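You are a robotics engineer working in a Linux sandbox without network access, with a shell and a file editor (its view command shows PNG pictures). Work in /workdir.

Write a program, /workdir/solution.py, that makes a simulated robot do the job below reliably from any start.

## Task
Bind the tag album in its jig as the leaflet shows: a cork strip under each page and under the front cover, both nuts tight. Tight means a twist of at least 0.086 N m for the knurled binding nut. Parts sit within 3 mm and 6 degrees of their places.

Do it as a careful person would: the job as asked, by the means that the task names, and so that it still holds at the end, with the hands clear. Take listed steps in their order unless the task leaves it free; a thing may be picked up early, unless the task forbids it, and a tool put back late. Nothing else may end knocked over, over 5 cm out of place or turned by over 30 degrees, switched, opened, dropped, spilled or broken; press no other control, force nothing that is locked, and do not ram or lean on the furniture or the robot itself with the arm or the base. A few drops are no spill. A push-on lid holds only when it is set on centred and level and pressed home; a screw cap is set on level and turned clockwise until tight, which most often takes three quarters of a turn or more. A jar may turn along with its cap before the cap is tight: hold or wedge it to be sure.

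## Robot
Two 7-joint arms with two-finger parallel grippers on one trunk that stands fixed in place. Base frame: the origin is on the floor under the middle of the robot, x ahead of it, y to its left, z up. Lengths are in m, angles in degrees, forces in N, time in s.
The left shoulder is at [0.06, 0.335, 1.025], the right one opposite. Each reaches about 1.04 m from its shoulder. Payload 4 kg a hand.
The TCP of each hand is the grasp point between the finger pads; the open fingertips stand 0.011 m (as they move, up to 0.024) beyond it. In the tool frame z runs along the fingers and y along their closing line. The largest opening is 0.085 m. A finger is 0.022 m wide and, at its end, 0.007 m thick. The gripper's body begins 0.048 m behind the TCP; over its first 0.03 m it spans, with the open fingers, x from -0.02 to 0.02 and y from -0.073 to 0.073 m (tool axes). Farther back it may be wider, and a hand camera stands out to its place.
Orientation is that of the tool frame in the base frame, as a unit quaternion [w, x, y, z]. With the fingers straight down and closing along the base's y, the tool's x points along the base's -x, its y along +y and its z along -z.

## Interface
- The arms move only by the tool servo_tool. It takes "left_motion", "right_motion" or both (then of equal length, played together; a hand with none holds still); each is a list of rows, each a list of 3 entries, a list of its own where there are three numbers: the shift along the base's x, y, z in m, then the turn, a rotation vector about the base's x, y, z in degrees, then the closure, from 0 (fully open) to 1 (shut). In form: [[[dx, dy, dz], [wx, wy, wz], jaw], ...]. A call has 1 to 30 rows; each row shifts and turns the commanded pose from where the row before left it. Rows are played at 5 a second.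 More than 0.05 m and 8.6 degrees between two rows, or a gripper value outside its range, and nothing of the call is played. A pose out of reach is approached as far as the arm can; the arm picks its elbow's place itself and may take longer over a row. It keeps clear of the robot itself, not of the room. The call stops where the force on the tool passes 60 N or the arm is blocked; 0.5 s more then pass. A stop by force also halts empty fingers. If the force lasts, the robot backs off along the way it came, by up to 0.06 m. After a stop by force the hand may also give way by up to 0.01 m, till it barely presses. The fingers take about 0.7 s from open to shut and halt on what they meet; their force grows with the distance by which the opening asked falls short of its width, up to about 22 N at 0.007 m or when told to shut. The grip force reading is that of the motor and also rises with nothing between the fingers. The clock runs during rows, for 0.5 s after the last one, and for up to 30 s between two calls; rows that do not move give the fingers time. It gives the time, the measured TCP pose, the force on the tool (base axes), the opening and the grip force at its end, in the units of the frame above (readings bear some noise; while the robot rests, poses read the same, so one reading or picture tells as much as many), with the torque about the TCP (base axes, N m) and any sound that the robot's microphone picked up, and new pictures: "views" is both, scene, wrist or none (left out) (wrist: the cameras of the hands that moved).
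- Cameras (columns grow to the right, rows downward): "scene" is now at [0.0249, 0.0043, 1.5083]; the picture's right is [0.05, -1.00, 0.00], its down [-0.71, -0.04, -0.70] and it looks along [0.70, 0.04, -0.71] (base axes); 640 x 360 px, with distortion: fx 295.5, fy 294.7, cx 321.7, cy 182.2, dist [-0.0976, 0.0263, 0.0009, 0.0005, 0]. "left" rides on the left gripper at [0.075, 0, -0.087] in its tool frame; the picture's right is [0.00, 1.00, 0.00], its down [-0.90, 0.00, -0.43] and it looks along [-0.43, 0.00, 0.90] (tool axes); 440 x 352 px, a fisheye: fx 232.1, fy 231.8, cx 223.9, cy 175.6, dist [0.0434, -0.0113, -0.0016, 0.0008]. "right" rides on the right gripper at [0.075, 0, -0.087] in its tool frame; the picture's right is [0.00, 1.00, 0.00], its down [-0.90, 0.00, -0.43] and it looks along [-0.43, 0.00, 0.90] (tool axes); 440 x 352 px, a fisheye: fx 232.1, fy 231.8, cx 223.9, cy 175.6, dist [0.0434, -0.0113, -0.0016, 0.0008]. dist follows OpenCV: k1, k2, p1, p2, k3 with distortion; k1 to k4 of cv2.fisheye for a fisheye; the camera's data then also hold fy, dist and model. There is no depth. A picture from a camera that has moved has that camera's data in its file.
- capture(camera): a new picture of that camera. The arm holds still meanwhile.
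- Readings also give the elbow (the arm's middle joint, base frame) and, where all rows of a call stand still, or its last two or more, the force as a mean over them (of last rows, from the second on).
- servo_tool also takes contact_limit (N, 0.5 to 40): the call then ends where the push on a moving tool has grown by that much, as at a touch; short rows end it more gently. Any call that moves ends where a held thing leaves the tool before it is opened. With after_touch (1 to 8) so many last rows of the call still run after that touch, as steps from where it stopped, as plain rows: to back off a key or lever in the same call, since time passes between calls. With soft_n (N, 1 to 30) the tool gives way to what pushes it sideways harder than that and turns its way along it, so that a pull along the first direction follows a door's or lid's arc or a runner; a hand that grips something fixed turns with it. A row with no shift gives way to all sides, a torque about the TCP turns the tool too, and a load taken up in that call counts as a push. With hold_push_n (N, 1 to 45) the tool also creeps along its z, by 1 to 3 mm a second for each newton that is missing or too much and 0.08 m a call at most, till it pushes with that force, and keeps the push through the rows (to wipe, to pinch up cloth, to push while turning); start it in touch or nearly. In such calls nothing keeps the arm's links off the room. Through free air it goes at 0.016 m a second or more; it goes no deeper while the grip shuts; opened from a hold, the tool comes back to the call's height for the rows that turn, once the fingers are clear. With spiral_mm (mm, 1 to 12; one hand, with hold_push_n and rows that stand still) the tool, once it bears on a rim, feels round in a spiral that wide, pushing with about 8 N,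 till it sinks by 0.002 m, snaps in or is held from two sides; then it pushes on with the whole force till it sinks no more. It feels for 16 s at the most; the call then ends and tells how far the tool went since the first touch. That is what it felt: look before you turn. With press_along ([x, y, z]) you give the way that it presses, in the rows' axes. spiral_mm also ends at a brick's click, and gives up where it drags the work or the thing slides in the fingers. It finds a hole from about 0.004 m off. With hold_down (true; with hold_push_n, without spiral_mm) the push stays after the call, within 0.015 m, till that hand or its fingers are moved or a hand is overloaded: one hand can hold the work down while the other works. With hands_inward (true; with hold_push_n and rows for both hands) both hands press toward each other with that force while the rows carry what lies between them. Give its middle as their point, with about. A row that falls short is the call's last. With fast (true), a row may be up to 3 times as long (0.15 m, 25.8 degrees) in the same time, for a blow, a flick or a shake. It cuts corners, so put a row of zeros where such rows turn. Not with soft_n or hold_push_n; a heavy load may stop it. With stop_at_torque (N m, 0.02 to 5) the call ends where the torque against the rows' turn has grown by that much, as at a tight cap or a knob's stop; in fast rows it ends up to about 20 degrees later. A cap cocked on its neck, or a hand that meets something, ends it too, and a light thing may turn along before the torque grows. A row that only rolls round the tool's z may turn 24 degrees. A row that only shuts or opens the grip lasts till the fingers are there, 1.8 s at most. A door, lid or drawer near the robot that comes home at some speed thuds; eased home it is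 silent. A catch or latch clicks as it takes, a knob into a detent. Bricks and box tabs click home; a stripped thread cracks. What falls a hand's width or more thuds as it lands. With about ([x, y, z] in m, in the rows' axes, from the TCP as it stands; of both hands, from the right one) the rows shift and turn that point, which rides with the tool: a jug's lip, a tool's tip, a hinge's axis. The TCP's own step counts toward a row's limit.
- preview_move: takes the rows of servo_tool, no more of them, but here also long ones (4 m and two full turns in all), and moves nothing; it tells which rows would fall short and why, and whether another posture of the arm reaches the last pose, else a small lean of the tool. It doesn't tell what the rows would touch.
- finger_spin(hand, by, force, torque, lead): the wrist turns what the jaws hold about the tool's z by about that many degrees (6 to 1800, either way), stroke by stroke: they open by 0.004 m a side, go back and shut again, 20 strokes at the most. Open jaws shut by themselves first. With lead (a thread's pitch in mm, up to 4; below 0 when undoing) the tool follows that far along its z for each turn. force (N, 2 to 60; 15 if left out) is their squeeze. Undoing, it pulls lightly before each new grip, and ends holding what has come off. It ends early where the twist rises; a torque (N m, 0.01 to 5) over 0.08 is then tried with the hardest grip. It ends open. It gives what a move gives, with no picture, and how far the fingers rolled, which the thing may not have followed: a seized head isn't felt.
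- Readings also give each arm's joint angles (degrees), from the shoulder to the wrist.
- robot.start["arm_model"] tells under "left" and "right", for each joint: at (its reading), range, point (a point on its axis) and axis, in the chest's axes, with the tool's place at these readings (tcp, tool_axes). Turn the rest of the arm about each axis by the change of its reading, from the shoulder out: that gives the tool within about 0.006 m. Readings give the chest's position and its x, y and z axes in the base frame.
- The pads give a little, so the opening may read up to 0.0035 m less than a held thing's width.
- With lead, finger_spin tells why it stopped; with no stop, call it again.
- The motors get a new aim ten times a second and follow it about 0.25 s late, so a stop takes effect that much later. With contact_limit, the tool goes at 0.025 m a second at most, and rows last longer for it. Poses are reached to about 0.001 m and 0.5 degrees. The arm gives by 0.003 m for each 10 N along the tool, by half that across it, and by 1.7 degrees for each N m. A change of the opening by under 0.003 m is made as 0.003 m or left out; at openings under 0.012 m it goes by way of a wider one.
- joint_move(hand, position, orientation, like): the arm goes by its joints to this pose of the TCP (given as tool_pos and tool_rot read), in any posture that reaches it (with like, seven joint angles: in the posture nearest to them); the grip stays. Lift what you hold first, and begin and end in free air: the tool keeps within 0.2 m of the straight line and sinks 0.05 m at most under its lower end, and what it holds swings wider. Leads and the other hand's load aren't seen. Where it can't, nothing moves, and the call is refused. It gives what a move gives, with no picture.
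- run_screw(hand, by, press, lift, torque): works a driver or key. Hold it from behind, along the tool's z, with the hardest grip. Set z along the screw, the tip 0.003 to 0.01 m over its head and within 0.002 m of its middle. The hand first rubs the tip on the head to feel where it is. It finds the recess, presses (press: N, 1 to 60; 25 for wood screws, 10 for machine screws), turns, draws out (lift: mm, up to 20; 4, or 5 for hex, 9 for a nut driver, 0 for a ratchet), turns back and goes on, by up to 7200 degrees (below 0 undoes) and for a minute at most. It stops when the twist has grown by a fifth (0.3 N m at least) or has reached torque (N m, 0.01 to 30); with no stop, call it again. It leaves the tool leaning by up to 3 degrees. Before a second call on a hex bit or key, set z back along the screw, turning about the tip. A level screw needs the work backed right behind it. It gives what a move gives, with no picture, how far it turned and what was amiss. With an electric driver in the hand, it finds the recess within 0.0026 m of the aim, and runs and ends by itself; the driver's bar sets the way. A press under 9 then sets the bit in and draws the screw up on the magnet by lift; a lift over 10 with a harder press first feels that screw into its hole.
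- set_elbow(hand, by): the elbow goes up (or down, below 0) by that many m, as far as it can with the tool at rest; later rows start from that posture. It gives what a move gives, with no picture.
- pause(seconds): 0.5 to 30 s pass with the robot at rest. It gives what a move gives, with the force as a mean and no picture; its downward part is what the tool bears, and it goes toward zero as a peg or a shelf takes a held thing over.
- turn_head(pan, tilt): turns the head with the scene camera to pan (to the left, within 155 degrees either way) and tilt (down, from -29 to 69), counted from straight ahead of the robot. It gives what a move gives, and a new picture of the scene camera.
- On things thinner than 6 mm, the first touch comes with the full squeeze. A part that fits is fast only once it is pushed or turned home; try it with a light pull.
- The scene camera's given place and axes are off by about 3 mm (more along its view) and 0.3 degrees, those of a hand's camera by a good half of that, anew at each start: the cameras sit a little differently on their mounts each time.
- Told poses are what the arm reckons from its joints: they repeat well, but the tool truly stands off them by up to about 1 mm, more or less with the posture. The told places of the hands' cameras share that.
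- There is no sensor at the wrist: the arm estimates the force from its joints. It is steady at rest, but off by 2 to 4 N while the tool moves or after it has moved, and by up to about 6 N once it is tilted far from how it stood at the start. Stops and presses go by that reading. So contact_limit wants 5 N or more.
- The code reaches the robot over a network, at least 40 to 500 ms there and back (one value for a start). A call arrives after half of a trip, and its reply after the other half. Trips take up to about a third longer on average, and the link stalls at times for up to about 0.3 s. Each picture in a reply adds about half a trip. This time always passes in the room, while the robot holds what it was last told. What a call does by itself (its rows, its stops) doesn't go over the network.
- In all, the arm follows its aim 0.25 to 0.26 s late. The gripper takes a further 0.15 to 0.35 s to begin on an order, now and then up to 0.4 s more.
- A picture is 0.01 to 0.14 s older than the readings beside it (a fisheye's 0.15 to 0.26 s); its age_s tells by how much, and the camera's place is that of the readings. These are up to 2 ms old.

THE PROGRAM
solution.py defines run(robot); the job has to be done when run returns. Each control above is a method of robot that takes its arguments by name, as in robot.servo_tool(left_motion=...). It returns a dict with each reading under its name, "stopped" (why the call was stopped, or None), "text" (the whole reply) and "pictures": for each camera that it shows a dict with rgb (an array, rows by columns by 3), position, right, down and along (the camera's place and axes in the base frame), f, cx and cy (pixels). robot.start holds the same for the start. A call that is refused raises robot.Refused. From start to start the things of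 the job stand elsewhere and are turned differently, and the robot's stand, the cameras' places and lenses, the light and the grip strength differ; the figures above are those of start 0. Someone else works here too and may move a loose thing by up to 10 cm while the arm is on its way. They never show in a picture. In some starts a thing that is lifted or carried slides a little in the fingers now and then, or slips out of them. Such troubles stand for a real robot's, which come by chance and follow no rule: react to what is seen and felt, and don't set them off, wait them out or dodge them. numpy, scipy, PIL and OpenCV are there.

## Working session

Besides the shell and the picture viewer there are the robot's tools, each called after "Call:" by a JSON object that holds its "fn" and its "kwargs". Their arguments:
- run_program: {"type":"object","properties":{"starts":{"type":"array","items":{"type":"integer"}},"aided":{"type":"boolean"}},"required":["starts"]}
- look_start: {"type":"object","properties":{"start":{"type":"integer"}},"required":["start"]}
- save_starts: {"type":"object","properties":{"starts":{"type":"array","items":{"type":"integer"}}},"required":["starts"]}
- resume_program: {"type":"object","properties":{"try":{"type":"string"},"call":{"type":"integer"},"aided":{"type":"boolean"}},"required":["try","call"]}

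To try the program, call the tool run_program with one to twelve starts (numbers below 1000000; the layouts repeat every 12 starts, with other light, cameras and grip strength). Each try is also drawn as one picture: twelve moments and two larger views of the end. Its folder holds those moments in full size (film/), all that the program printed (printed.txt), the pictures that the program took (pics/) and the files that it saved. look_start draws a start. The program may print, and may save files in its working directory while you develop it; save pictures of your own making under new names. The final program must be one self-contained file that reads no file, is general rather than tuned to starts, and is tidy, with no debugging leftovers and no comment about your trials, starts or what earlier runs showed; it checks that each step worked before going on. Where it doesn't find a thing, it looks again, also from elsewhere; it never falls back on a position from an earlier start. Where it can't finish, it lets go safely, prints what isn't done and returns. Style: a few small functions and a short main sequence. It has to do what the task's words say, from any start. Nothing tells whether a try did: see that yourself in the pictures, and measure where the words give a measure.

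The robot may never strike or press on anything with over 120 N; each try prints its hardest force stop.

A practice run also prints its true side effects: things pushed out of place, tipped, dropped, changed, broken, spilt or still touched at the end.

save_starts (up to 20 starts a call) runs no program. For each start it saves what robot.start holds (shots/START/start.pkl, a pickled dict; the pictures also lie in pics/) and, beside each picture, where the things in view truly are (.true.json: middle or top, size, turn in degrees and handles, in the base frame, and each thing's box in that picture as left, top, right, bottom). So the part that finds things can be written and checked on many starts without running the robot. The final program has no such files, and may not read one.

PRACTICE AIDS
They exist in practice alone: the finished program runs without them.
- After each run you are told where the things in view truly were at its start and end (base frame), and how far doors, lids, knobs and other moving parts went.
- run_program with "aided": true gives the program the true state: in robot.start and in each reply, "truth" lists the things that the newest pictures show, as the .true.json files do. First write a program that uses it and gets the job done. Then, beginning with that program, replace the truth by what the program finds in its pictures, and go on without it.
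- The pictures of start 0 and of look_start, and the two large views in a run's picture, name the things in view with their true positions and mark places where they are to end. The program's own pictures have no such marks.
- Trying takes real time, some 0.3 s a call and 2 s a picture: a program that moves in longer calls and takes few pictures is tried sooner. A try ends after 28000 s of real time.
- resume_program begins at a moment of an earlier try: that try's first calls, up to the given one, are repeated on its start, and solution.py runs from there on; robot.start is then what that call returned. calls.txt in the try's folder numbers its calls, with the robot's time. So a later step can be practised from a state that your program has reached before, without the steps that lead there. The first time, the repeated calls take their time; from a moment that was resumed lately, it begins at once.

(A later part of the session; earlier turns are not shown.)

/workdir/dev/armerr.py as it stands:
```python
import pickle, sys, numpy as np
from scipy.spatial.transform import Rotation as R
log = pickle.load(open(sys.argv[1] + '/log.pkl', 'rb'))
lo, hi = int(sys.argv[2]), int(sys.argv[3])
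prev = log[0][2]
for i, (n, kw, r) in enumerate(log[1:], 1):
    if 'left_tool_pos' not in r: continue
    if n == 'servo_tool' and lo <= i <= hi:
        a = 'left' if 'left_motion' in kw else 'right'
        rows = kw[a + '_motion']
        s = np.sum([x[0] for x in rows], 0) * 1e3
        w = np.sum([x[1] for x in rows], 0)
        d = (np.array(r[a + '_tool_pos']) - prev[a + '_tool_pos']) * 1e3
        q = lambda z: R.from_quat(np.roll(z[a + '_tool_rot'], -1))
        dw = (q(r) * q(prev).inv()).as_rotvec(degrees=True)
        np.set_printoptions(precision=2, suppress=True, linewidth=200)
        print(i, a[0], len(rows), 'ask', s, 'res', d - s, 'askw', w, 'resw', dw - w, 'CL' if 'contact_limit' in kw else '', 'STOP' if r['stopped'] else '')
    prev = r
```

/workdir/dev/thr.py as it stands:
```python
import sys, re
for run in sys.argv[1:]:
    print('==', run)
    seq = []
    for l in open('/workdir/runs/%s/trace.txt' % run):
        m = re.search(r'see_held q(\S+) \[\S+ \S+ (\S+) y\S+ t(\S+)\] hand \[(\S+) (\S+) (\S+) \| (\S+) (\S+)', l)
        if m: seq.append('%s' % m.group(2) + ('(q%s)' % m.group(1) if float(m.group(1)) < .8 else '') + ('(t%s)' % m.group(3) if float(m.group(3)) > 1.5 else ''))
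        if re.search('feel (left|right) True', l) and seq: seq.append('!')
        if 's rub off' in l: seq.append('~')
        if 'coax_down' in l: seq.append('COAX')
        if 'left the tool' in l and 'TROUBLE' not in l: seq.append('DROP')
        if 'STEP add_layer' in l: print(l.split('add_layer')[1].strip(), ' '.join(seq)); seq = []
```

Call:
{"fn": "run_program", "kwargs": {"starts": [15,16,17,18], "aided": true}}

```text
start 15: the program ran to its end; ended at 191 s after 90 calls; force stops 0; side effects: none; picture: runs/013_start15/film.png
truly, at the start (base frame, m): cork strip middle [0.723, -0.129, 0.812], turned 8.0 degrees; green page middle [0.75, 0.336, 0.814], turned 169.0 degrees; cork strip middle [0.729, -0.174, 0.812], turned 8.0 degrees; pink page middle [0.717, 0.169, 0.814], turned 169.0 degrees; cork strip middle [0.735, -0.218, 0.812], turned 8.0 degrees; brown front cover middle [0.734, 0.253, 0.811], turned 169.0 degrees; knurled binding nut middle [0.7, 0.037, 0.806], turned -109.0 degrees; knurled binding nut middle [0.664, -0.037, 0.806], turned -74.0 degrees
truly, at the end (base frame, m): cork strip middle [0.723, -0.129, 0.812], turned 8.0 degrees; green page middle [0.75, 0.336, 0.814], turned 169.0 degrees; cork strip middle [0.729, -0.174, 0.812], turned 8.0 degrees; pink page middle [0.717, 0.169, 0.814], turned 169.0 degrees; cork strip middle [0.735, -0.218, 0.812], turned 8.0 degrees; brown front cover middle [0.734, 0.253, 0.811], turned 169.0 degrees; knurled binding nut middle [0.7, 0.037, 0.806], turned -109.0 degrees; knurled binding nut middle [0.664, -0.037, 0.806], turned -74.0 degrees; page rest middle [0.734, 0.253, 0.805], turned -101.0 degrees; strip rest middle [0.729, -0.174, 0.805], turned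 -82.0 degrees; sheet of pink paper middle [0.52, -0.63, 0.76], its own corners [[0.416, -0.555, 0.76], [0.424, -0.715, 0.76], [0.624, -0.705, 0.76], [0.616, -0.545, 0.76]], 100% lying open; blue back cover middle [0.775, 0.01, 0.835], turned -90.0 degrees; binding jig middle [0.775, 0.01, 0.811], turned -90.0 degrees; album leaflet middle [0.943, 0.087, 0.94], turned -90.0 degrees; middle left small parts cabinet drawer middle [0.875, -0.605, 0.897], slid to 0.0 (shut 0.0, open 0.125); top left small parts cabinet drawer middle [0.875, -0.605, 0.994], slid to 0.0 (shut 0.0, open 0.125)
truly, parts that move: middle left small parts cabinet drawer slides from 0 (shut) to 125 (open) mm: 0 at the start, 0 to 0 on the way, 0 at the end; top left small parts cabinet drawer slides from 0 (shut) to 125 (open) mm: 0 at the start, 0 to 0 on the way, 0 at the end; right low cupboard door turns from 0 (shut) to 108 (open) degrees: 0 at the start, 0 to 0 on the way, 0 at the end; bottom left small parts cabinet drawer slides from 0 (shut) to 125 (open) mm: 0 at the start, 0 to 0 on the way, 0 at the end
Trouble: the right hand did not arrive: it fell short.
Trouble: the right hand did not arrive: it fell short.
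Trouble: the right hand did not arrive: it fell short.
Trouble: the right hand did not arrive: it fell short.
Not done: tuning the right camera; feeling the top with the left hand; tuning the left camera; drawing the jig near; tuning the left camera; tuning the right camera; adding a cork strip; adding a green page; adding a cork strip; adding a pink page; adding a cork strip; adding a front cover; tightening the left nut; tightening the right nut; tightening the left nut.

start 16: the program ran to its end; ended at 194 s after 89 calls; force stops 0; side effects: none; picture: runs/013_start16/film.png
truly, at the start (base frame, m): cork strip middle [0.657, -0.173, 0.812], turned 5.0 degrees; green page middle [0.691, 0.327, 0.814], turned 174.0 degrees; cork strip middle [0.661, -0.218, 0.812], turned 5.0 degrees; pink page middle [0.674, 0.158, 0.814], turned 174.0 degrees; cork strip middle [0.665, -0.263, 0.812], turned 5.0 degrees; brown front cover middle [0.682, 0.242, 0.811], turned 174.0 degrees; knurled binding nut middle [0.647, 0.011, 0.806], turned -88.0 degrees; knurled binding nut middle [0.647, -0.028, 0.806], turned -38.0 degrees; blue back cover middle [0.725, -0.04, 0.835], turned -90.0 degrees; binding jig middle [0.725, -0.04, 0.811], turned -90.0 degrees; page rest middle [0.682, 0.242, 0.805], turned -96.0 degrees; album leaflet middle [0.879, -0.024, 0.94], turned -88.0 degrees; strip rest middle [0.661, -0.218, 0.805], turned -85.0 degrees
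truly, at the end (base frame, m): cork strip middle [0.657, -0.173, 0.812], turned 5.0 degrees; green page middle [0.691, 0.327, 0.814], turned 174.0 degrees; cork strip middle [0.661, -0.218, 0.812], turned 5.0 degrees; pink page middle [0.674, 0.158, 0.814], turned 174.0 degrees; cork strip middle [0.665, -0.263, 0.812], turned 5.0 degrees; brown front cover middle [0.682, 0.242, 0.811], turned 174.0 degrees; knurled binding nut middle [0.647, 0.011, 0.806], turned -88.0 degrees; knurled binding nut middle [0.647, -0.028, 0.806], turned -38.0 degrees; strip rest middle [0.661, -0.218, 0.805], turned -85.0 degrees; page rest middle [0.682, 0.242, 0.805], turned -96.0 degrees; blue back cover middle [0.725, -0.04, 0.835], turned -90.0 degrees; binding jig middle [0.725, -0.04, 0.811], turned -90.0 degrees; album leaflet middle [0.879, -0.024, 0.94], turned -88.0 degrees; sheet of pink paper middle [0.47, -0.68, 0.76], its own corners [[0.366, -0.605, 0.76], [0.374, -0.765, 0.76], [0.574, -0.755, 0.76], [0.566, -0.595, 0.76]], 100% lying open; middle left small parts cabinet drawer middle [0.825, -0.655, 0.897], slid to 0.0 (shut 0.0, open 0.125); top left small parts cabinet drawer middle [0.825, -0.655, 0.994], slid to 0.0 (shut 0.0, open 0.125)
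truly, parts that move: middle left small parts cabinet drawer slides from 0 (shut) to 125 (open) mm: 0 at the start, 0 to 0 on the way, 0 at the end; top left small parts cabinet drawer slides from 0 (shut) to 125 (open) mm: 0 at the start, 0 to 0 on the way, 0 at the end; right low cupboard door turns from 0 (shut) to 108 (open) degrees: 0 at the start, 0 to 0 on the way, 0 at the end
Trouble: the right hand did not arrive: it fell short.
Trouble: the right hand did not arrive: it fell short.
Trouble: the right hand did not arrive: it fell short.
Trouble: the right hand did not arrive: it fell short.
Not done: tuning the right camera; feeling the top with the left hand; tuning the left camera; drawing the jig near; tuning the left camera; tuning the right camera; adding a cork strip; adding a green page; adding a cork strip; adding a pink page; adding a cork strip; adding a front cover; tightening the left nut; tightening the right nut; tightening the left nut.

start 17: the program ran to its end; ended at 1340 s after 598 calls; force stops 0; side effects: none; picture: runs/013_start17/film.png
truly, at the start (base frame, m): cork strip middle [0.629, -0.18, 0.812], turned 20.0 degrees; green page middle [0.616, 0.321, 0.814], turned 178.0 degrees; cork strip middle [0.644, -0.222, 0.812], turned 20.0 degrees; pink page middle [0.611, 0.151, 0.814], turned 178.0 degrees; cork strip middle [0.66, -0.265, 0.812], turned 20.0 degrees; brown front cover middle [0.614, 0.236, 0.811], turned 178.0 degrees; knurled binding nut middle [0.69, 0.091, 0.806], turned 22.0 degrees; knurled binding nut middle [0.576, -0.092, 0.806], turned -78.0 degrees; page rest middle [0.614, 0.236, 0.805], turned -92.0 degrees; blue back cover middle [0.675, -0.04, 0.835], turned -90.0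 degrees; binding jig middle [0.675, -0.04, 0.811], turned -90.0 degrees; strip rest middle [0.644, -0.222, 0.805], turned -70.0 degrees; album leaflet middle [0.822, -0.06, 0.94], turned -88.0 degrees
truly, at the end (base frame, m): cork strip middle [0.695, -0.05, 0.823], turned 89.0 degrees; green page middle [0.674, -0.039, 0.829], turned -91.0 degrees; cork strip middle [0.694, -0.049, 0.831], turned 89.0 degrees; pink page middle [0.675, -0.039, 0.837], turned -91.0 degrees; cork strip middle [0.694, -0.05, 0.839], turned 89.0 degrees; brown front cover middle [0.674, -0.039, 0.843], turned -91.0 degrees; knurled binding nut middle [0.695, -0.01, 0.851], turned 63.0 degrees; knurled binding nut middle [0.558, -0.127, 0.806], turned -76.0 degrees; page rest middle [0.614, 0.236, 0.805], turned -92.0 degrees; strip rest middle [0.644, -0.222, 0.805], turned -70.0 degrees; blue back cover middle [0.674, -0.039, 0.835], turned -91.0 degrees; binding jig middle [0.674, -0.039, 0.811], turned -90.0 degrees; album leaflet middle [0.822, -0.06, 0.94], turned -88.0 degrees; middle left small parts cabinet drawer middle [0.775, -0.655, 0.897], slid to 0.0 (shut 0.0, open 0.125); top left small parts cabinet drawer middle [0.775, -0.655, 0.994], slid to 0.0 (shut 0.0, open 0.125); bottom left small parts cabinet drawer middle [0.775, -0.655, 0.8], slid to 0.0 (shut 0.0, open 0.125)
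truly, parts that move: middle left small parts cabinet drawer slides from 0 (shut) to 125 (open) mm: 0 at the start, 0 to 0 on the way, 0 at the end; top left small parts cabinet drawer slides from 0 (shut) to 125 (open) mm: 0 at the start, 0 to 0 on the way, 0 at the end; bottom left small parts cabinet drawer slides from 0 (shut) to 125 (open) mm: 0 at the start, 0 to 0 on the way, 0 at the end; right low cupboard door turns from 0 (shut) to 108 (open) degrees: 0 at the start, 0 to 0 on the way, 0 at the end; left low cupboard door turns from 0 (shut) to 108 (open) degrees: 0 at the start, 0 to 0 on the way, 0 at the end
Trouble: the green page does not go down the posts.
Trouble: the cork strip does not go down the posts.
Trouble: the nut has shifted in the fingers.
Trouble: the nut is not where it was.
Trouble: the nut has shifted in the fingers.
Trouble: the nut has shifted in the fingers.
Trouble: the nut has shifted in the fingers.
Trouble: the nut has shifted in the fingers.
Not done: tightening the right nut; tightening the left nut.

start 18: the program ran to its end; ended at 164 s after 90 calls; force stops 0; side effects: none; picture: runs/013_start18/film.png
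truly, at the start (base frame, m): cork strip middle [0.73, -0.16, 0.812], turned -13.0 degrees; green page middle [0.753, 0.354, 0.814], turned 167.0 degrees; cork strip middle [0.72, -0.203, 0.812], turned -13.0 degrees; pink page middle [0.714, 0.189, 0.814], turned 167.0 degrees; cork strip middle [0.71, -0.247, 0.812], turned -13.0 degrees; brown front cover middle [0.733, 0.272, 0.811], turned 167.0 degrees; knurled binding nut middle [0.684, 0.087, 0.806], turned -87.0 degrees; knurled binding nut middle [0.678, -0.089, 0.806], turned -102.0 degrees; strip rest middle [0.72, -0.203, 0.805], turned -103.0 degrees
truly, at the end (base frame, m): cork strip middle [0.73, -0.16, 0.812], turned -13.0 degrees; green page middle [0.753, 0.354, 0.814], turned 167.0 degrees; cork strip middle [0.72, -0.203, 0.812], turned -13.0 degrees; pink page middle [0.714, 0.189, 0.814], turned 167.0 degrees; cork strip middle [0.71, -0.247, 0.812], turned -13.0 degrees; brown front cover middle [0.733, 0.272, 0.811], turned 167.0 degrees; knurled binding nut middle [0.684, 0.087, 0.806], turned -87.0 degrees; knurled binding nut middle [0.654, -0.161, 0.806], turned -105.0 degrees; page rest middle [0.733, 0.272, 0.805], turned -103.0 degrees; strip rest middle [0.72, -0.203, 0.805], turned -103.0 degrees; sheet of pink paper middle [0.52, -0.63, 0.76], its own corners [[0.416, -0.555, 0.76], [0.424, -0.715, 0.76], [0.624, -0.705, 0.76], [0.616, -0.545, 0.76]], 100% lying open; blue back cover middle [0.775, 0.01, 0.835], turned -90.0 degrees; binding jig middle [0.775, 0.01, 0.811], turned -90.0 degrees; middle left small parts cabinet drawer middle [0.875, -0.605, 0.897], slid to 0.0 (shut 0.0, open 0.125); top left small parts cabinet drawer middle [0.875, -0.605, 0.994], slid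 to 0.0 (shut 0.0, open 0.125); album leaflet middle [0.921, 0.021, 0.94], turned -93.0 degrees
truly, parts that move: middle left small parts cabinet drawer slides from 0 (shut) to 125 (open) mm: 0 at the start, 0 to 0 on the way, 0 at the end; top left small parts cabinet drawer slides from 0 (shut) to 125 (open) mm: 0 at the start, 0 to 0 on the way, 0 at the end; right low cupboard door turns from 0 (shut) to 108 (open) degrees: 0 at the start, 0 to 0 on the way, 0 at the end; bottom left small parts cabinet drawer slides from 0 (shut) to 125 (open) mm: 0 at the start, 0 to 0 on the way, 0 at the end
Trouble: the right hand did not arrive: it fell short.
Trouble: the right hand did not arrive: it fell short.
Trouble: the right hand did not arrive: it fell short.
Trouble: the right hand did not arrive: it fell short.
Not done: tuning the right camera; feeling the top with the left hand; tuning the left camera; drawing the jig near; tuning the left camera; tuning the right camera; adding a cork strip; adding a green page; adding a cork strip; adding a pink page; adding a cork strip; adding a front cover; tightening the left nut; tightening the right nut; tightening the left nut.
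```

```bash
cd /workdir; cut -c1-200 runs/013_start16/trace.txt | head -24; python3 dev/armerr.py runs/013_start16 26 34; python3 dev/thr.py 013_start17; cut -c1-220 runs/013_start17/trace.txt | grep  "TROUBLE\|survey\|tune_cam\|spin\|start_nut\|close_in nut\|touch\|stopped\|heard" | grep -v "finger_spin"
```

```text
#19 35s survey jig [727.2 -40.8 0.0 y-90.70 t0.00] fro[684 242 7 y176] gre[692 326 10 y174] pin[675 157 11 y174] cor[662 -219 5 y4] cor[658 -174 5 y4] cor[665 -264 5 y4] nut[649 -29 0 y0] nut[648 9 0 
#19 35s attempt STEP look_around [] True
#23 54s feel right True off [0.10 0.40 -9.50 | -0.23 0.11 0.11] F [-0.6, 0.8, 2.2]
#25 57s feel right True off [0.10 0.30 -9.70 | -0.23 0.11 0.11] F [-1.0, -0.4, 2.1]
#26 58s touch right -1.60 at [664.0 -122.0 0.0 y180.00 t0.00]
#26 58s attempt STEP feel_top ['right'] True
#30 64s on_posts back cover q0.97 [726.4 -41.5 15.8 y-89.76 t0.06] true 725 -40 17 y-90 t0
   #32 servo_tool: right hand out of reach, approached as far as the arm can: row 7 (row 7: joint 4 at its end (1 is at the shoul
#32 69s TROUBLE the right hand did not arrive: it fell short
#32 69s let_go 
#46 91s survey jig [727.2 -40.8 0.0 y-90.70 t0.00] fro[683 242 8 y173] gre[692 326 10 y174] pin[675 157 10 y174] cor[662 -218 7 y3] cor[658 -175 5 y4] cor[665 -264 7 y4] nut[649 10 0 y0] nut[649 -29 0
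#49 105s on_posts back cover q0.97 [726.5 -41.5 16.0 y-89.88 t0.08] true 725 -40 17 y-90 t0
   #51 servo_tool: right hand out of reach, approached as far as the arm can: row 7 (row 7: joint 4 at its end (1 is at the shoul
#51 110s TROUBLE the right hand did not arrive: it fell short
#51 110s let_go 
#64 130s survey jig [727.2 -40.8 0.0 y-90.70 t0.00] fro[683 242 10 y174] gre[692 326 12 y174] pin[675 157 10 y174] cor[665 -263 9 y4] cor[661 -219 6 y4] cor[658 -174 5 y4] nut[649 -30 0 y0] nut[649 10
#67 145s on_posts back cover q0.98 [726.4 -41.4 15.9 y-89.96 t0.07] true 725 -40 17 y-90 t0
   #69 servo_tool: right hand out of reach, approached as far as the arm can: row 8 (row 8: joint 4 at its end (1 is at the shoul
#69 150s TROUBLE the right hand did not arrive: it fell short
#69 150s let_go 
#83 172s survey jig [727.2 -40.8 0.0 y-90.70 t0.00] fro[684 242 9 y173] gre[692 326 11 y174] pin[675 157 10 y174] cor[661 -219 7 y4] cor[657 -174 8 y4] cor[665 -264 6 y4] nut[648 -29 0 y0] nut[649 10 
#86 186s on_posts back cover q0.99 [726.2 -41.4 16.0 y-89.86 t0.04] true 725 -40 17 y-90 t0
   #88 servo_tool: right hand out of reach, approached as far as the arm can: row 7 (row 7: joint 4 at its end (1 is at the shoul
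#88 191s TROUBLE the right hand did not arrive: it fell short
26 r 1 ask [0. 0. 4.] res [-0.1  0.   0.1] askw [ 0. -0.  0.] resw [-0.  0. -0.]  
27 r 2 ask [ 0.    0.   68.18] res [-0.1  -0.1   0.12] askw [-0.  0.  0.] resw [ 0. -0. -0.]  
28 r 12 ask [ 63.27  81.36 -13.04] res [-0.07  0.94 -1.16] askw [  4.31  -1.64 -90.64] resw [ 1.18 -0.5   0.1 ]  
31 r 1 ask [-1.83 -0.81 13.2 ] res [ 0.53 -0.69 -0.8 ] askw [-0. -0.  0.] resw [ 0.  0. -0.]  
32 r 24 ask [  1.75   0.74 -12.84] res [-2.65 -0.84  9.64] askw [ -5.86  -2.58 179.98] resw [   3.73    3.94 -131.53]  
33 r 8 ask [-165.  -258.1   39. ] res [-0.7 -0.4  0.4] askw [-2.65  0.7  22.09] resw [ 0.29 -0.12  0.3 ]  
34 l 7 ask [  37.19 -250.12   69.98] res [-0.29  1.42  0.12] askw [  2.61 -14.7  -19.98] resw [ 0.1  -0.08  0.18]  
== 013_start17
['cork strip'] True 65.6 48.3 38.5
['green page'] True 66.4 51.3 ~ 49.6 42.4 ~ 42.6 ~ 42.8 ~ 42.6 ~ 42.4 ~
['cork strip'] True 67.4 49.2 38.9
['pink page'] True 67.3 48.1 39.6
['cork strip'] True 66.6 48.7 ! 41.0 ~ 41.0 ~ 41.8 ~ 42.3 ~ 42.0 ~
['front cover'] True 67.1 48.3 41.9 ~ 41.0
#19 40s survey jig [676.2 -39.0 0.0 y-90.23 t0.00] fro[614 237 7 y178] gre[616 322 8 y178] pin[612 152 6 y178] cor[642 -221 5 y20] cor[627 -180 4 y20] cor[658 -265 4 y20] nut[577 -90 0 y0] nut[689 92 0 y0]
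#26 66s touch right -3.35 at [606.0 -132.0 0.0 y180.00 t0.00]
#34 81s tune_camera right top 0.8012 offset [ 1.01 -0.65 -1.22] jig [674.5 -40.7 0.0 y-90.00 t0.00] true 675 -40 17 y-90 t0
#43 101s touch left -3.55 at [614.0 70.0 0.0 y180.00 t0.00]
#51 117s tune_camera left top 0.8010 offset [-0.75  0.3   1.82] jig [675.5 -39.8 0.0 y-89.98 t0.00] true 675 -40 17 y-90 t0
#56 127s close_in nut [575.0 -92.3 0.0 y0.00 t0.00] true 576 -92 0 y-78 t0 tool [575.0 -92.3 26.4 y-150.00 t0.00]
#90 190s tune_camera left top 0.8010 offset [-0.76  0.29  1.67] jig [639.4 -27.1 0.0 y-89.46 t0.00] true 639 -28 17 y-90 t0
#99 209s tune_camera right top 0.8012 offset [ 1.02 -0.75 -1.26] jig [638.7 -28.1 0.0 y-89.44 t0.00] true 639 -28 17 y-90 t0
#174 357s TROUBLE the green page does not go down the posts
#190 383s survey jig [639.7 -27.2 0.0 y-89.57 t0.00] fro[614 236 9 y179] pin[612 151 9 y178] cor[644 -223 6 y20] cor[659 -264 6 y20] nut[560 -125 0 y0] nut[691 92 0 y0]
#297 594s TROUBLE the cork strip does not go down the posts
#314 623s survey jig [639.5 -27.9 0.0 y-89.68 t0.00] fro[613 236 8 y178] cor[660 -15 36 y90] nut[559 -125 0 y0] nut[690 92 0 y0]
#359 716s close_in nut [690.2 91.6 0.0 y0.00 t0.00] true 690 91 0 y22 t0 tool [690.2 91.6 26.4 y15.00 t0.00]
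#367 731s TROUBLE the nut has shifted in the fingers
#389 769s survey jig [640.3 -25.9 0.0 y-89.41 t0.00] nut[559 -125 0 y0] nut[689 91 0 y0] nut[671 29 43 y0]
#397 786s TROUBLE the nut is not where it was
#410 806s survey jig [640.2 -26.0 0.0 y-89.43 t0.00] nut[690 91 0 y0] nut[557 -125 0 y0]
#418 822s close_in nut [689.6 91.6 0.0 y0.00 t0.00] true 689 91 0 y24 t0 tool [689.6 91.6 26.4 y15.00 t0.00]
#428 843s start_nut q0.92 tool [659.3 3.7 75.7 y90.32 t0.00] post [660.0 4.2 0.0 y-89.45 t0.00]
#429 901s spin 720 False tool [659.1 3.5 75.2 y90.32 t0.92]
#431 963s spin 1800 False tool [659.3 2.9 69.4 y-9.40 t0.47]
#432 1028s spin 720 True tool [659.4 2.6 70.3 y109.22 t0.67]
#433 1042s spin 180 True tool [659.8 2.6 70.2 y75.37 t0.67]
#441 1057s touch left 57.10 at [659.7 2.5 57.0 y75.37 t0.00]
#450 1074s close_in nut [557.5 -126.5 0.0 y0.00 t0.00] true 558 -126 0 y-77 t0 tool [557.5 -126.5 26.4 y-165.00 t0.00]
#458 1089s TROUBLE the nut has shifted in the fingers
#481 1126s survey jig [639.0 -29.0 0.0 y-90.23 t0.00] nut[558 -126 0 y0]
#488 1140s close_in nut [556.8 -127.3 0.0 y0.00 t0.00] true 558 -127 0 y-78 t0 tool [556.8 -127.3 26.4 y-165.00 t0.00]
#496 1155s TROUBLE the nut has shifted in the fingers
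#519 1194s survey jig [638.8 -29.1 0.0 y-90.21 t0.00] nut[557 -126 0 y0]
#526 1208s close_in nut [557.3 -127.3 -0.0 y0.00 t0.00] true 558 -127 0 y-77 t0 tool [557.3 -127.3 26.4 y-150.00 t0.00]
#534 1222s TROUBLE the nut has shifted in the fingers
#557 1259s survey jig [638.8 -29.0 0.0 y-90.23 t0.00] nut[558 -126 0 y0]
#564 1273s close_in nut [557.4 -127.0 0.0 y0.00 t0.00] true 558 -127 0 y-77 t0 tool [557.4 -127.0 26.4 y-150.00 t0.00]
#572 1288s TROUBLE the nut has shifted in the fingers
```

```bash
cd /workdir && ls && ls runs src dev && wc -l src/*.py && cat src/a_vision.py
```

```text
dev
pics
runs
shots
solution.py
src
start0
dev:
armerr.py
base.py
build.sh
colstat.py
ed.py
explore1.py
explore2.py
explore3.py
explore4.py
explore5.py
explore6.py
explore7.py
geo.py
hooks.py
layouts.py
lg.py
sheet.py
src_v1
t1.py
t2.py
t3.py
t4.py
t5.py
t6.py
t7.py
t8.py
tex.py
thr.py
v0.py
wrap.py
zoomposts.py

runs:
002_start1
003_start0
004_start0
005_start0
005_start1
005_start10
005_start11
005_start2
005_start3
005_start4
005_start5
005_start6
005_start7
005_start8
005_start9
006_start8
007_start8
008_start8
009_start8
010_start1
010_start2
010_start5
010_start8
011_start8
012_start12
012_start13
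012_start14
012_start15
013_start15
013_start16
013_start17
013_start18

src:
a_vision.py
b_arm.py
c_bench.py
d_job.py
  330 src/a_vision.py
  181 src/b_arm.py
  190 src/c_bench.py
  425 src/d_job.py
 1126 total
"""Bind the tag album in its jig.

Poses are 4 x 4 matrices along the base's axes, in metres, with heights counted from the
work top. The frame of a part lies in the middle of its underside, with x along its length.
Drawings of parts are in millimetres.
"""
from contextlib import suppress

import cv2
import numpy as np
from scipy.ndimage import gaussian_filter1d
from scipy.spatial.transform import Rotation

MM = 0.001


# ---------------------------------------------------------------- geometry

def pose(x=0.0, y=0.0, z=0.0, yaw=0.0):
    frame = np.eye(4)
    frame[:3, :3] = Rotation.from_euler('z', yaw, degrees=True).as_matrix()
    frame[:3, 3] = x, y, z
    return frame


def turn(x=0.0, y=0.0, z=0.0):
    frame = np.eye(4)
    frame[:3, :3] = Rotation.from_rotvec([x, y, z], degrees=True).as_matrix()
    return frame


def rotation_vector(frame):
    return Rotation.from_matrix(frame[:3, :3]).as_rotvec(degrees=True)


def mix(a, b, share):
    """The pose that lies this share of the way from a to b."""
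    frame = turn(*share * rotation_vector(b @ np.linalg.inv(a))) @ a
    frame[:3, 3] = a[:3, 3] + share * (b - a)[:3, 3]
    return frame


def raised(frame, by):
    return pose(z=by) @ frame


def level(frame, z):
    return pose(frame[0, 3], frame[1, 3], z, heading(frame))


def place(frame, points):
    return np.asarray(points) @ frame[:3, :3].T + frame[:3, 3]


def heading(frame):
    return np.degrees(np.arctan2(-frame[0, 1], frame[1, 1]))


def tilt(frame):
    return np.degrees(np.arccos(min(1.0, abs(frame[2, 2]))))


def wrap(angle, period=360):
    return (angle + period / 2) % period - period / 2


def apart(a, b):
    return np.hypot(*(a[:2, 3] - b[:2, 3]))


def box(x0, y0, x1, y1):
    return [(x1, y1), (x0, y1), (x0, y0), (x1, y0)]


def circle(x, y, radius):
    angles = np.linspace(0, 2 * np.pi, max(16, int(4 * radius)), endpoint=False)
    return np.c_[x + radius * np.cos(angles), y + radius * np.sin(angles)]


def edge_points(polygon, height):
    """Points along a counter-clockwise polygon, each with its outward normal."""
    corners, rows = np.array(polygon, float), []
    for start, end in zip(corners, np.roll(corners, -1, axis=0)):
        length = np.linalg.norm(end - start)
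        along = (end - start) / length
        steps = np.linspace(1.5, length - 1.5, int(length / 1.5)) if length > 5 else [length / 2]
        rows += [[*(start + along * s) * MM, height * MM, along[1], -along[0], 0] for s in steps]
    return np.array(rows)


# ---------------------------------------------------------------- the parts

class Shape:
    """A flat part: its outline, the marks on its top, and the tint of what lies between them.

    A tint is (log red/green, log blue/green), counted from the tint of the work top.
    """

    def __init__(self, name, outline, height, tint, marks=(), period=360, spread=(0.06, 0.08), bevel=0):
        self.name, self.tint, self.spread, self.period = name, tint, spread, period
        self.outline, self.marks = np.array(outline, float), [np.array(m, float) for m in marks]
        self.height, self.bevel = height * MM, bevel * MM
        self.length, self.width = np.ptp(self.outline, axis=0) * MM
        self.edges = np.vstack([edge_points(p, height - bevel) for p in [outline, *marks]])
        self.rim = np.arange(len(self.edges)) < len(edge_points(outline, height))

    def stencil(self, yaw, cell):
        """Weights that reward the part's tint inside the outline and punish it just outside."""
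        half = int((np.hypot(self.length, self.width) / 2 + 8 * MM) / cell)
        to_cells = pose(yaw=yaw)[:2, :2].T * MM / cell

        def filled(polygons):
            canvas = np.zeros((2 * half + 1, 2 * half + 1), np.uint8)
            for polygon in polygons:
                corners = np.round((polygon @ to_cells + half) * 16).astype(np.int32)
                cv2.fillPoly(canvas, [corners], 1, shift=4)
            return canvas

        body = filled([self.outline])
        inside = body & ~filled(self.marks)
        outside = cv2.dilate(body, np.ones((3, 3), np.uint8), iterations=round(5 * MM / cell)) & ~inside
        return (inside / inside.sum() - outside / outside.sum()).astype(np.float32)


TAG = [(65, 28), (-53, 28), (-65, 16), (-65, -16), (-53, -28), (65, -28)]
POSTS = [(-30, 20), (50, 20)]
HOLES = [circle(x, y, 3) for x, y in POSTS]
EYELET = [circle(-56, 0, 6.2), circle(-56, 0, 2.55)]
PHOTO = [[(20.9, 9.6), (-13.0, 7.3), (-11.4, -24.6), (23.4, -22.4)],
         [(-9.0, -21.7), (20.4, -19.3), (14.2, -11.3), (9.2, -14.4), (0.2, -6.7), (-9.2, -16.6)]]
LABEL = [box(-20.2, -20.1, 40, 2)]

BACK = Shape('back cover', TAG, 3, (-0.20, 0.17), EYELET + PHOTO, spread=(0.09, 0.09))
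GREEN = Shape('green page', TAG, 3, (-0.16, -0.16), HOLES + EYELET + PHOTO, spread=(0.07, 0.08))
PINK = Shape('pink page', TAG, 3, (0.20, 0.07), HOLES + EYELET + PHOTO)
FRONT = Shape('front cover', TAG, 3, (0.18, -0.32), HOLES + EYELET + LABEL)
STRIP = Shape('cork strip', box(-52, -7.5, 52, 7.5), 5, (0.24, -0.35),
              [circle(-40, 0, 3), circle(40, 0, 3)], period=180)
NUT = Shape('nut', circle(0, 0, 9.65), 13, (0.19, -0.78), period=1, spread=(0.09, 0.2), bevel=1)


# ---------------------------------------------------------------- seeing

def tints(rgb):
    smooth = cv2.GaussianBlur(rgb.astype(np.float32), (0, 0), 1.2) + 4
    return np.log(smooth[..., [0, 2]] / smooth[..., [1]])


def commonest_tint(rgb):
    """The tint of the work top, in a picture whose upper half it mostly fills."""
    samples = tints(rgb)[50:170, 40:-40].reshape(-1, 2)
    tint = np.median(samples, axis=0)
    for radius in (0.1, 0.05, 0.03):
        distances = np.linalg.norm(samples - tint, axis=1)
        tint = np.median(samples[distances <= max(radius, np.median(distances) / 2)], axis=0)
    return tint


class View:
    """A picture of a hand camera, with the means to look up places of the room in it."""

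    def __init__(self, picture, origin, tool, gap, neutral):
        self.picture, self.origin, self.tool, self.gap = picture, origin, tool, gap
        self.tints = tints(picture['rgb']) - neutral
        balanced = cv2.GaussianBlur(picture['rgb'] / np.exp([neutral[0], 0, neutral[1]]), (0, 0), 0.6)
        self.colours = (balanced @ np.transpose([[0.3, 0.5, 0.2], [2.5, -2.5, 0], [0, -2.5, 2.5]])).astype(np.float32)
        self.axes = np.array([picture['right'], picture['down'], picture['along']])

    def project(self, points):
        x, y, z = np.moveaxis((points - self.origin) @ self.axes.T, -1, 0)
        radius = np.hypot(x, y) + 1e-12
        angle = np.arctan2(radius, z)
        scale = angle * np.polyval([*self.picture['dist'][::-1], 1], angle ** 2) / radius
        return np.stack([self.picture['f'] * scale * x + self.picture['cx'],
                         self.picture['fy'] * scale * y + self.picture['cy']], axis=-1)

    def sample(self, image, points):
        pixels = self.project(points).astype(np.float32)
        return cv2.remap(image, pixels[..., 0], pixels[..., 1], cv2.INTER_CUBIC,
                         borderMode=cv2.BORDER_REPLICATE)

    def sees(self, points):
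        """Which points lie inside the picture and are not hidden by the hand."""
        middle = np.array(self.colours.shape[1::-1]) / 2
        pixels = self.project(points) - middle
        seen = (np.abs(pixels) < middle - 4).all(-1) & (np.linalg.norm(pixels, axis=-1) < 240)
        to_tool = np.linalg.inv(self.tool)
        eye = place(to_tool, self.origin)
        rays = place(to_tool, points) - eye
        for x, z, y in ((0.012, fingertip(self.gap) + MM, self.gap / 2 - MM),
                        (-0.012, fingertip(self.gap) + MM, self.gap / 2 - MM),
                        (0.02, -0.025, self.gap / 4), (0.02, -0.045, 0)):
            share = (x - eye[0]) / np.minimum(rays[..., 0], -1e-9)
            crossing = eye + share[..., None] * rays
            seen &= ~((share < 1.02) & (crossing[..., 2] < z) & (np.abs(crossing[..., 1]) > y))
        return seen

    def at_height(self, frame, z):
        """The level pose at this height that lies on the same line of sight."""
        ray = frame[:3, 3] - self.origin
        return pose(*self.origin + ray * (z - self.origin[2]) / ray[2], heading(frame))

    def likeness(self, shape):
        return np.exp(-0.5 * (((self.tints - shape.tint) / shape.spread) ** 2).sum(-1)).astype(np.float32)

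    def tinted(self, shape, points):
        """How much the points in view have the shape's tint, from 0 to 1."""
        seen = self.sees(points)
        return (self.sample(self.likeness(shape), points[None])[0] * seen).sum() / max(1, seen.sum())

    def bare(self, grid):
        """Which points of a grid show nothing but the plain work top."""
        grey = np.log(cv2.GaussianBlur(self.colours[..., 0], (0, 0), 0.8) + 4)
        plain = (np.linalg.norm(self.tints, axis=-1) < 0.08) & (np.hypot(*np.gradient(grey)) < 0.025)
        return self.sample(plain.astype(np.float32), grid) > 0.5


def fingertip(gap):
    """How far the fingertips stand beyond the TCP at this opening."""
    return np.interp(gap, [0, 0.0125, 0.0343, 0.0554, 0.0683, 0.085],
                     [0.0235, 0.0238, 0.0226, 0.0194, 0.0163, 0.0107])


def plan(centre, half, z, cell):
    """A level grid of points round a centre; its columns run along x, its rows along y."""
    xs, ys = (np.arange(-h, h + cell / 2, cell) + c for c, h in zip(centre, half))
    return np.stack([*np.meshgrid(xs, ys), np.full((len(ys), len(xs)), z)], axis=-1)


def sightings(view, shape, centre, half, z, cell=1.5 * MM):
    """Rough poses at which the shape may lie at about this height, the likeliest first."""
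    grid = plan(centre, np.add(half, shape.length / 2 + 10 * MM), z + shape.height, cell)
    tinted = view.sample(view.likeness(shape), grid) * view.sees(grid)
    yaws = np.arange(0, shape.period, 4)
    scores = np.array([cv2.filter2D(tinted, -1, shape.stencil(yaw, cell), borderType=cv2.BORDER_CONSTANT)
                       for yaw in yaws])
    best = scores.max(0) * (np.abs(grid[..., :2] - centre) <= half).all(-1)
    found = []
    while best.max() > 0.22 and len(found) < 6:
        row, column = np.unravel_index(best.argmax(), best.shape)
        found.append(pose(*grid[row, column, :2], z, yaws[scores[:, row, column].argmax()]))
        cv2.circle(best, (int(column), int(row)), int(0.9 * shape.width / cell), 0, -1)
    return found


def silhouette(view, shape, frame):
    """The shape's edge points; where a side wall faces the camera, its foot takes the top's place."""
    points, normals = shape.edges[:, :3].copy(), shape.edges[:, 3:]
    eye = place(np.linalg.inv(frame), view.origin)
    points[shape.rim & (((eye - points) * normals).sum(1) > 0), 2] = shape.bevel
    return points, normals


def nearest_edges(view, points, normals, reach):
    """For each point, the place of the clearest edge along its normal, and that edge's contrast."""
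    steps = np.arange(-reach - MM, reach + MM, 0.1 * MM)
    colours = view.sample(view.colours, points[:, None] + steps[:, None] * normals[:, None])
    slopes = np.linalg.norm(gaussian_filter1d(colours, 2.5, axis=1, order=1), axis=2)
    peaks = (slopes >= np.roll(slopes, 1, 1)) & (slopes >= np.roll(slopes, -1, 1)) & (np.abs(steps) <= reach)
    weighted = peaks * slopes * np.exp(-(steps / reach) ** 2)
    chosen = weighted.argmax(1)
    rows = np.arange(len(points))
    contrast = (peaks * slopes / (colours[..., 0] + 20))[rows, chosen] * 10
    return points + steps[chosen, None] * normals, contrast


def nudged(frame, step):
    return frame @ pose(*step[:3] * MM) @ turn(*step[3:])


def fit(view, shape, guess, slack, reaches=(3.5, 2.0, 1.2, 1.0)):
    """Lay the shape's edges on those of the picture.

    The slack tells how far the guess may be off (mm along, then degrees about its axes).
    Gives the pose and the share of the edge points in view that met an edge, with those
    that face along the shape counting as much as those that face across it.
    """
    step = np.zeros(6)
    for reach in reaches:
        frame = nudged(guess, step)
        points, normals = silhouette(view, shape, frame)
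        seen = view.sees(place(frame, points))
        if seen.mean() < 0.4:
            return guess, 0.0
        endwise = np.abs(normals[seen, 0]) > 0.7
        points, normals = points[seen], normals[seen] @ frame[:3, :3].T
        world = place(frame, points)
        edges, contrast = nearest_edges(view, world, normals, reach * MM)
        along = view.project(world + np.cross(frame[:3, 2], normals) * 0.1 * MM) - view.project(world)
        across = along[:, ::-1] * [1, -1] / np.linalg.norm(along, axis=1, keepdims=True)
        targets, clear = view.project(edges), contrast > 0.04

        def misses(trial):
            return ((view.project(place(nudged(guess, trial), points)) - targets) * across).sum(1)

        slopes = np.array([misses(step + 0.01 * axis) - misses(step) for axis in np.eye(6)]).T / 0.01
        prior = np.diag(1 / np.square(slack))
        for width in np.array([1.0, 0.7, 0.5, 0.4, 0.4]) * reach:
            miss = misses(step)
            weighted = slopes.T * (clear / (1 + (miss / width) ** 2) ** 2)
            step = step - np.linalg.solve(weighted @ slopes + prior, weighted @ miss + prior @ step)
    met = clear & (np.abs(misses(step)) < 0.8)
    return nudged(guess, step), np.mean([met[group].sum() / max(1, group.sum()) for group in (endwise, ~endwise)])


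def best_fit(view, shape, guesses, slack):
    """The best of the fits from several guesses, or None if the shape is not there."""
    frame, share = max((fit(view, shape, guess, slack) for guess in guesses), key=lambda result: result[1])
    inside = shape.edges[shape.rim, :3] - 4 * MM * shape.edges[shape.rim, 3:]
    return frame if share > 0.7 and view.tinted(shape, place(frame, inside)) > 0.25 else None


def around(frame):
    return [frame @ pose(x * MM, y * MM) for x, y in ((0, 0), (-2.5, 0), (2.5, 0), (0, -1.5), (0, 1.5))]


def overlap(shape, a, b):
    x, y, _ = np.abs(place(np.linalg.inv(a), b[:3, 3]))
    return x < 0.9 * shape.length and y < 0.9 * shape.width


def locate(view, shape, centre, half, z):
    """All parts of this shape that lie flat near a centre, at about this height."""
    slack = (5, 5, 3, 0.1, 0.1, 1) if shape is NUT else (5, 5, 5, 1, 2, 5)
    found = []
    for guess in sightings(view, shape, centre, half, z):
        if not any(overlap(shape, frame, guess) for frame in found):
            frame = best_fit(view, shape, around(guess), slack)
            found += [] if frame is None else [frame]
    return found
```

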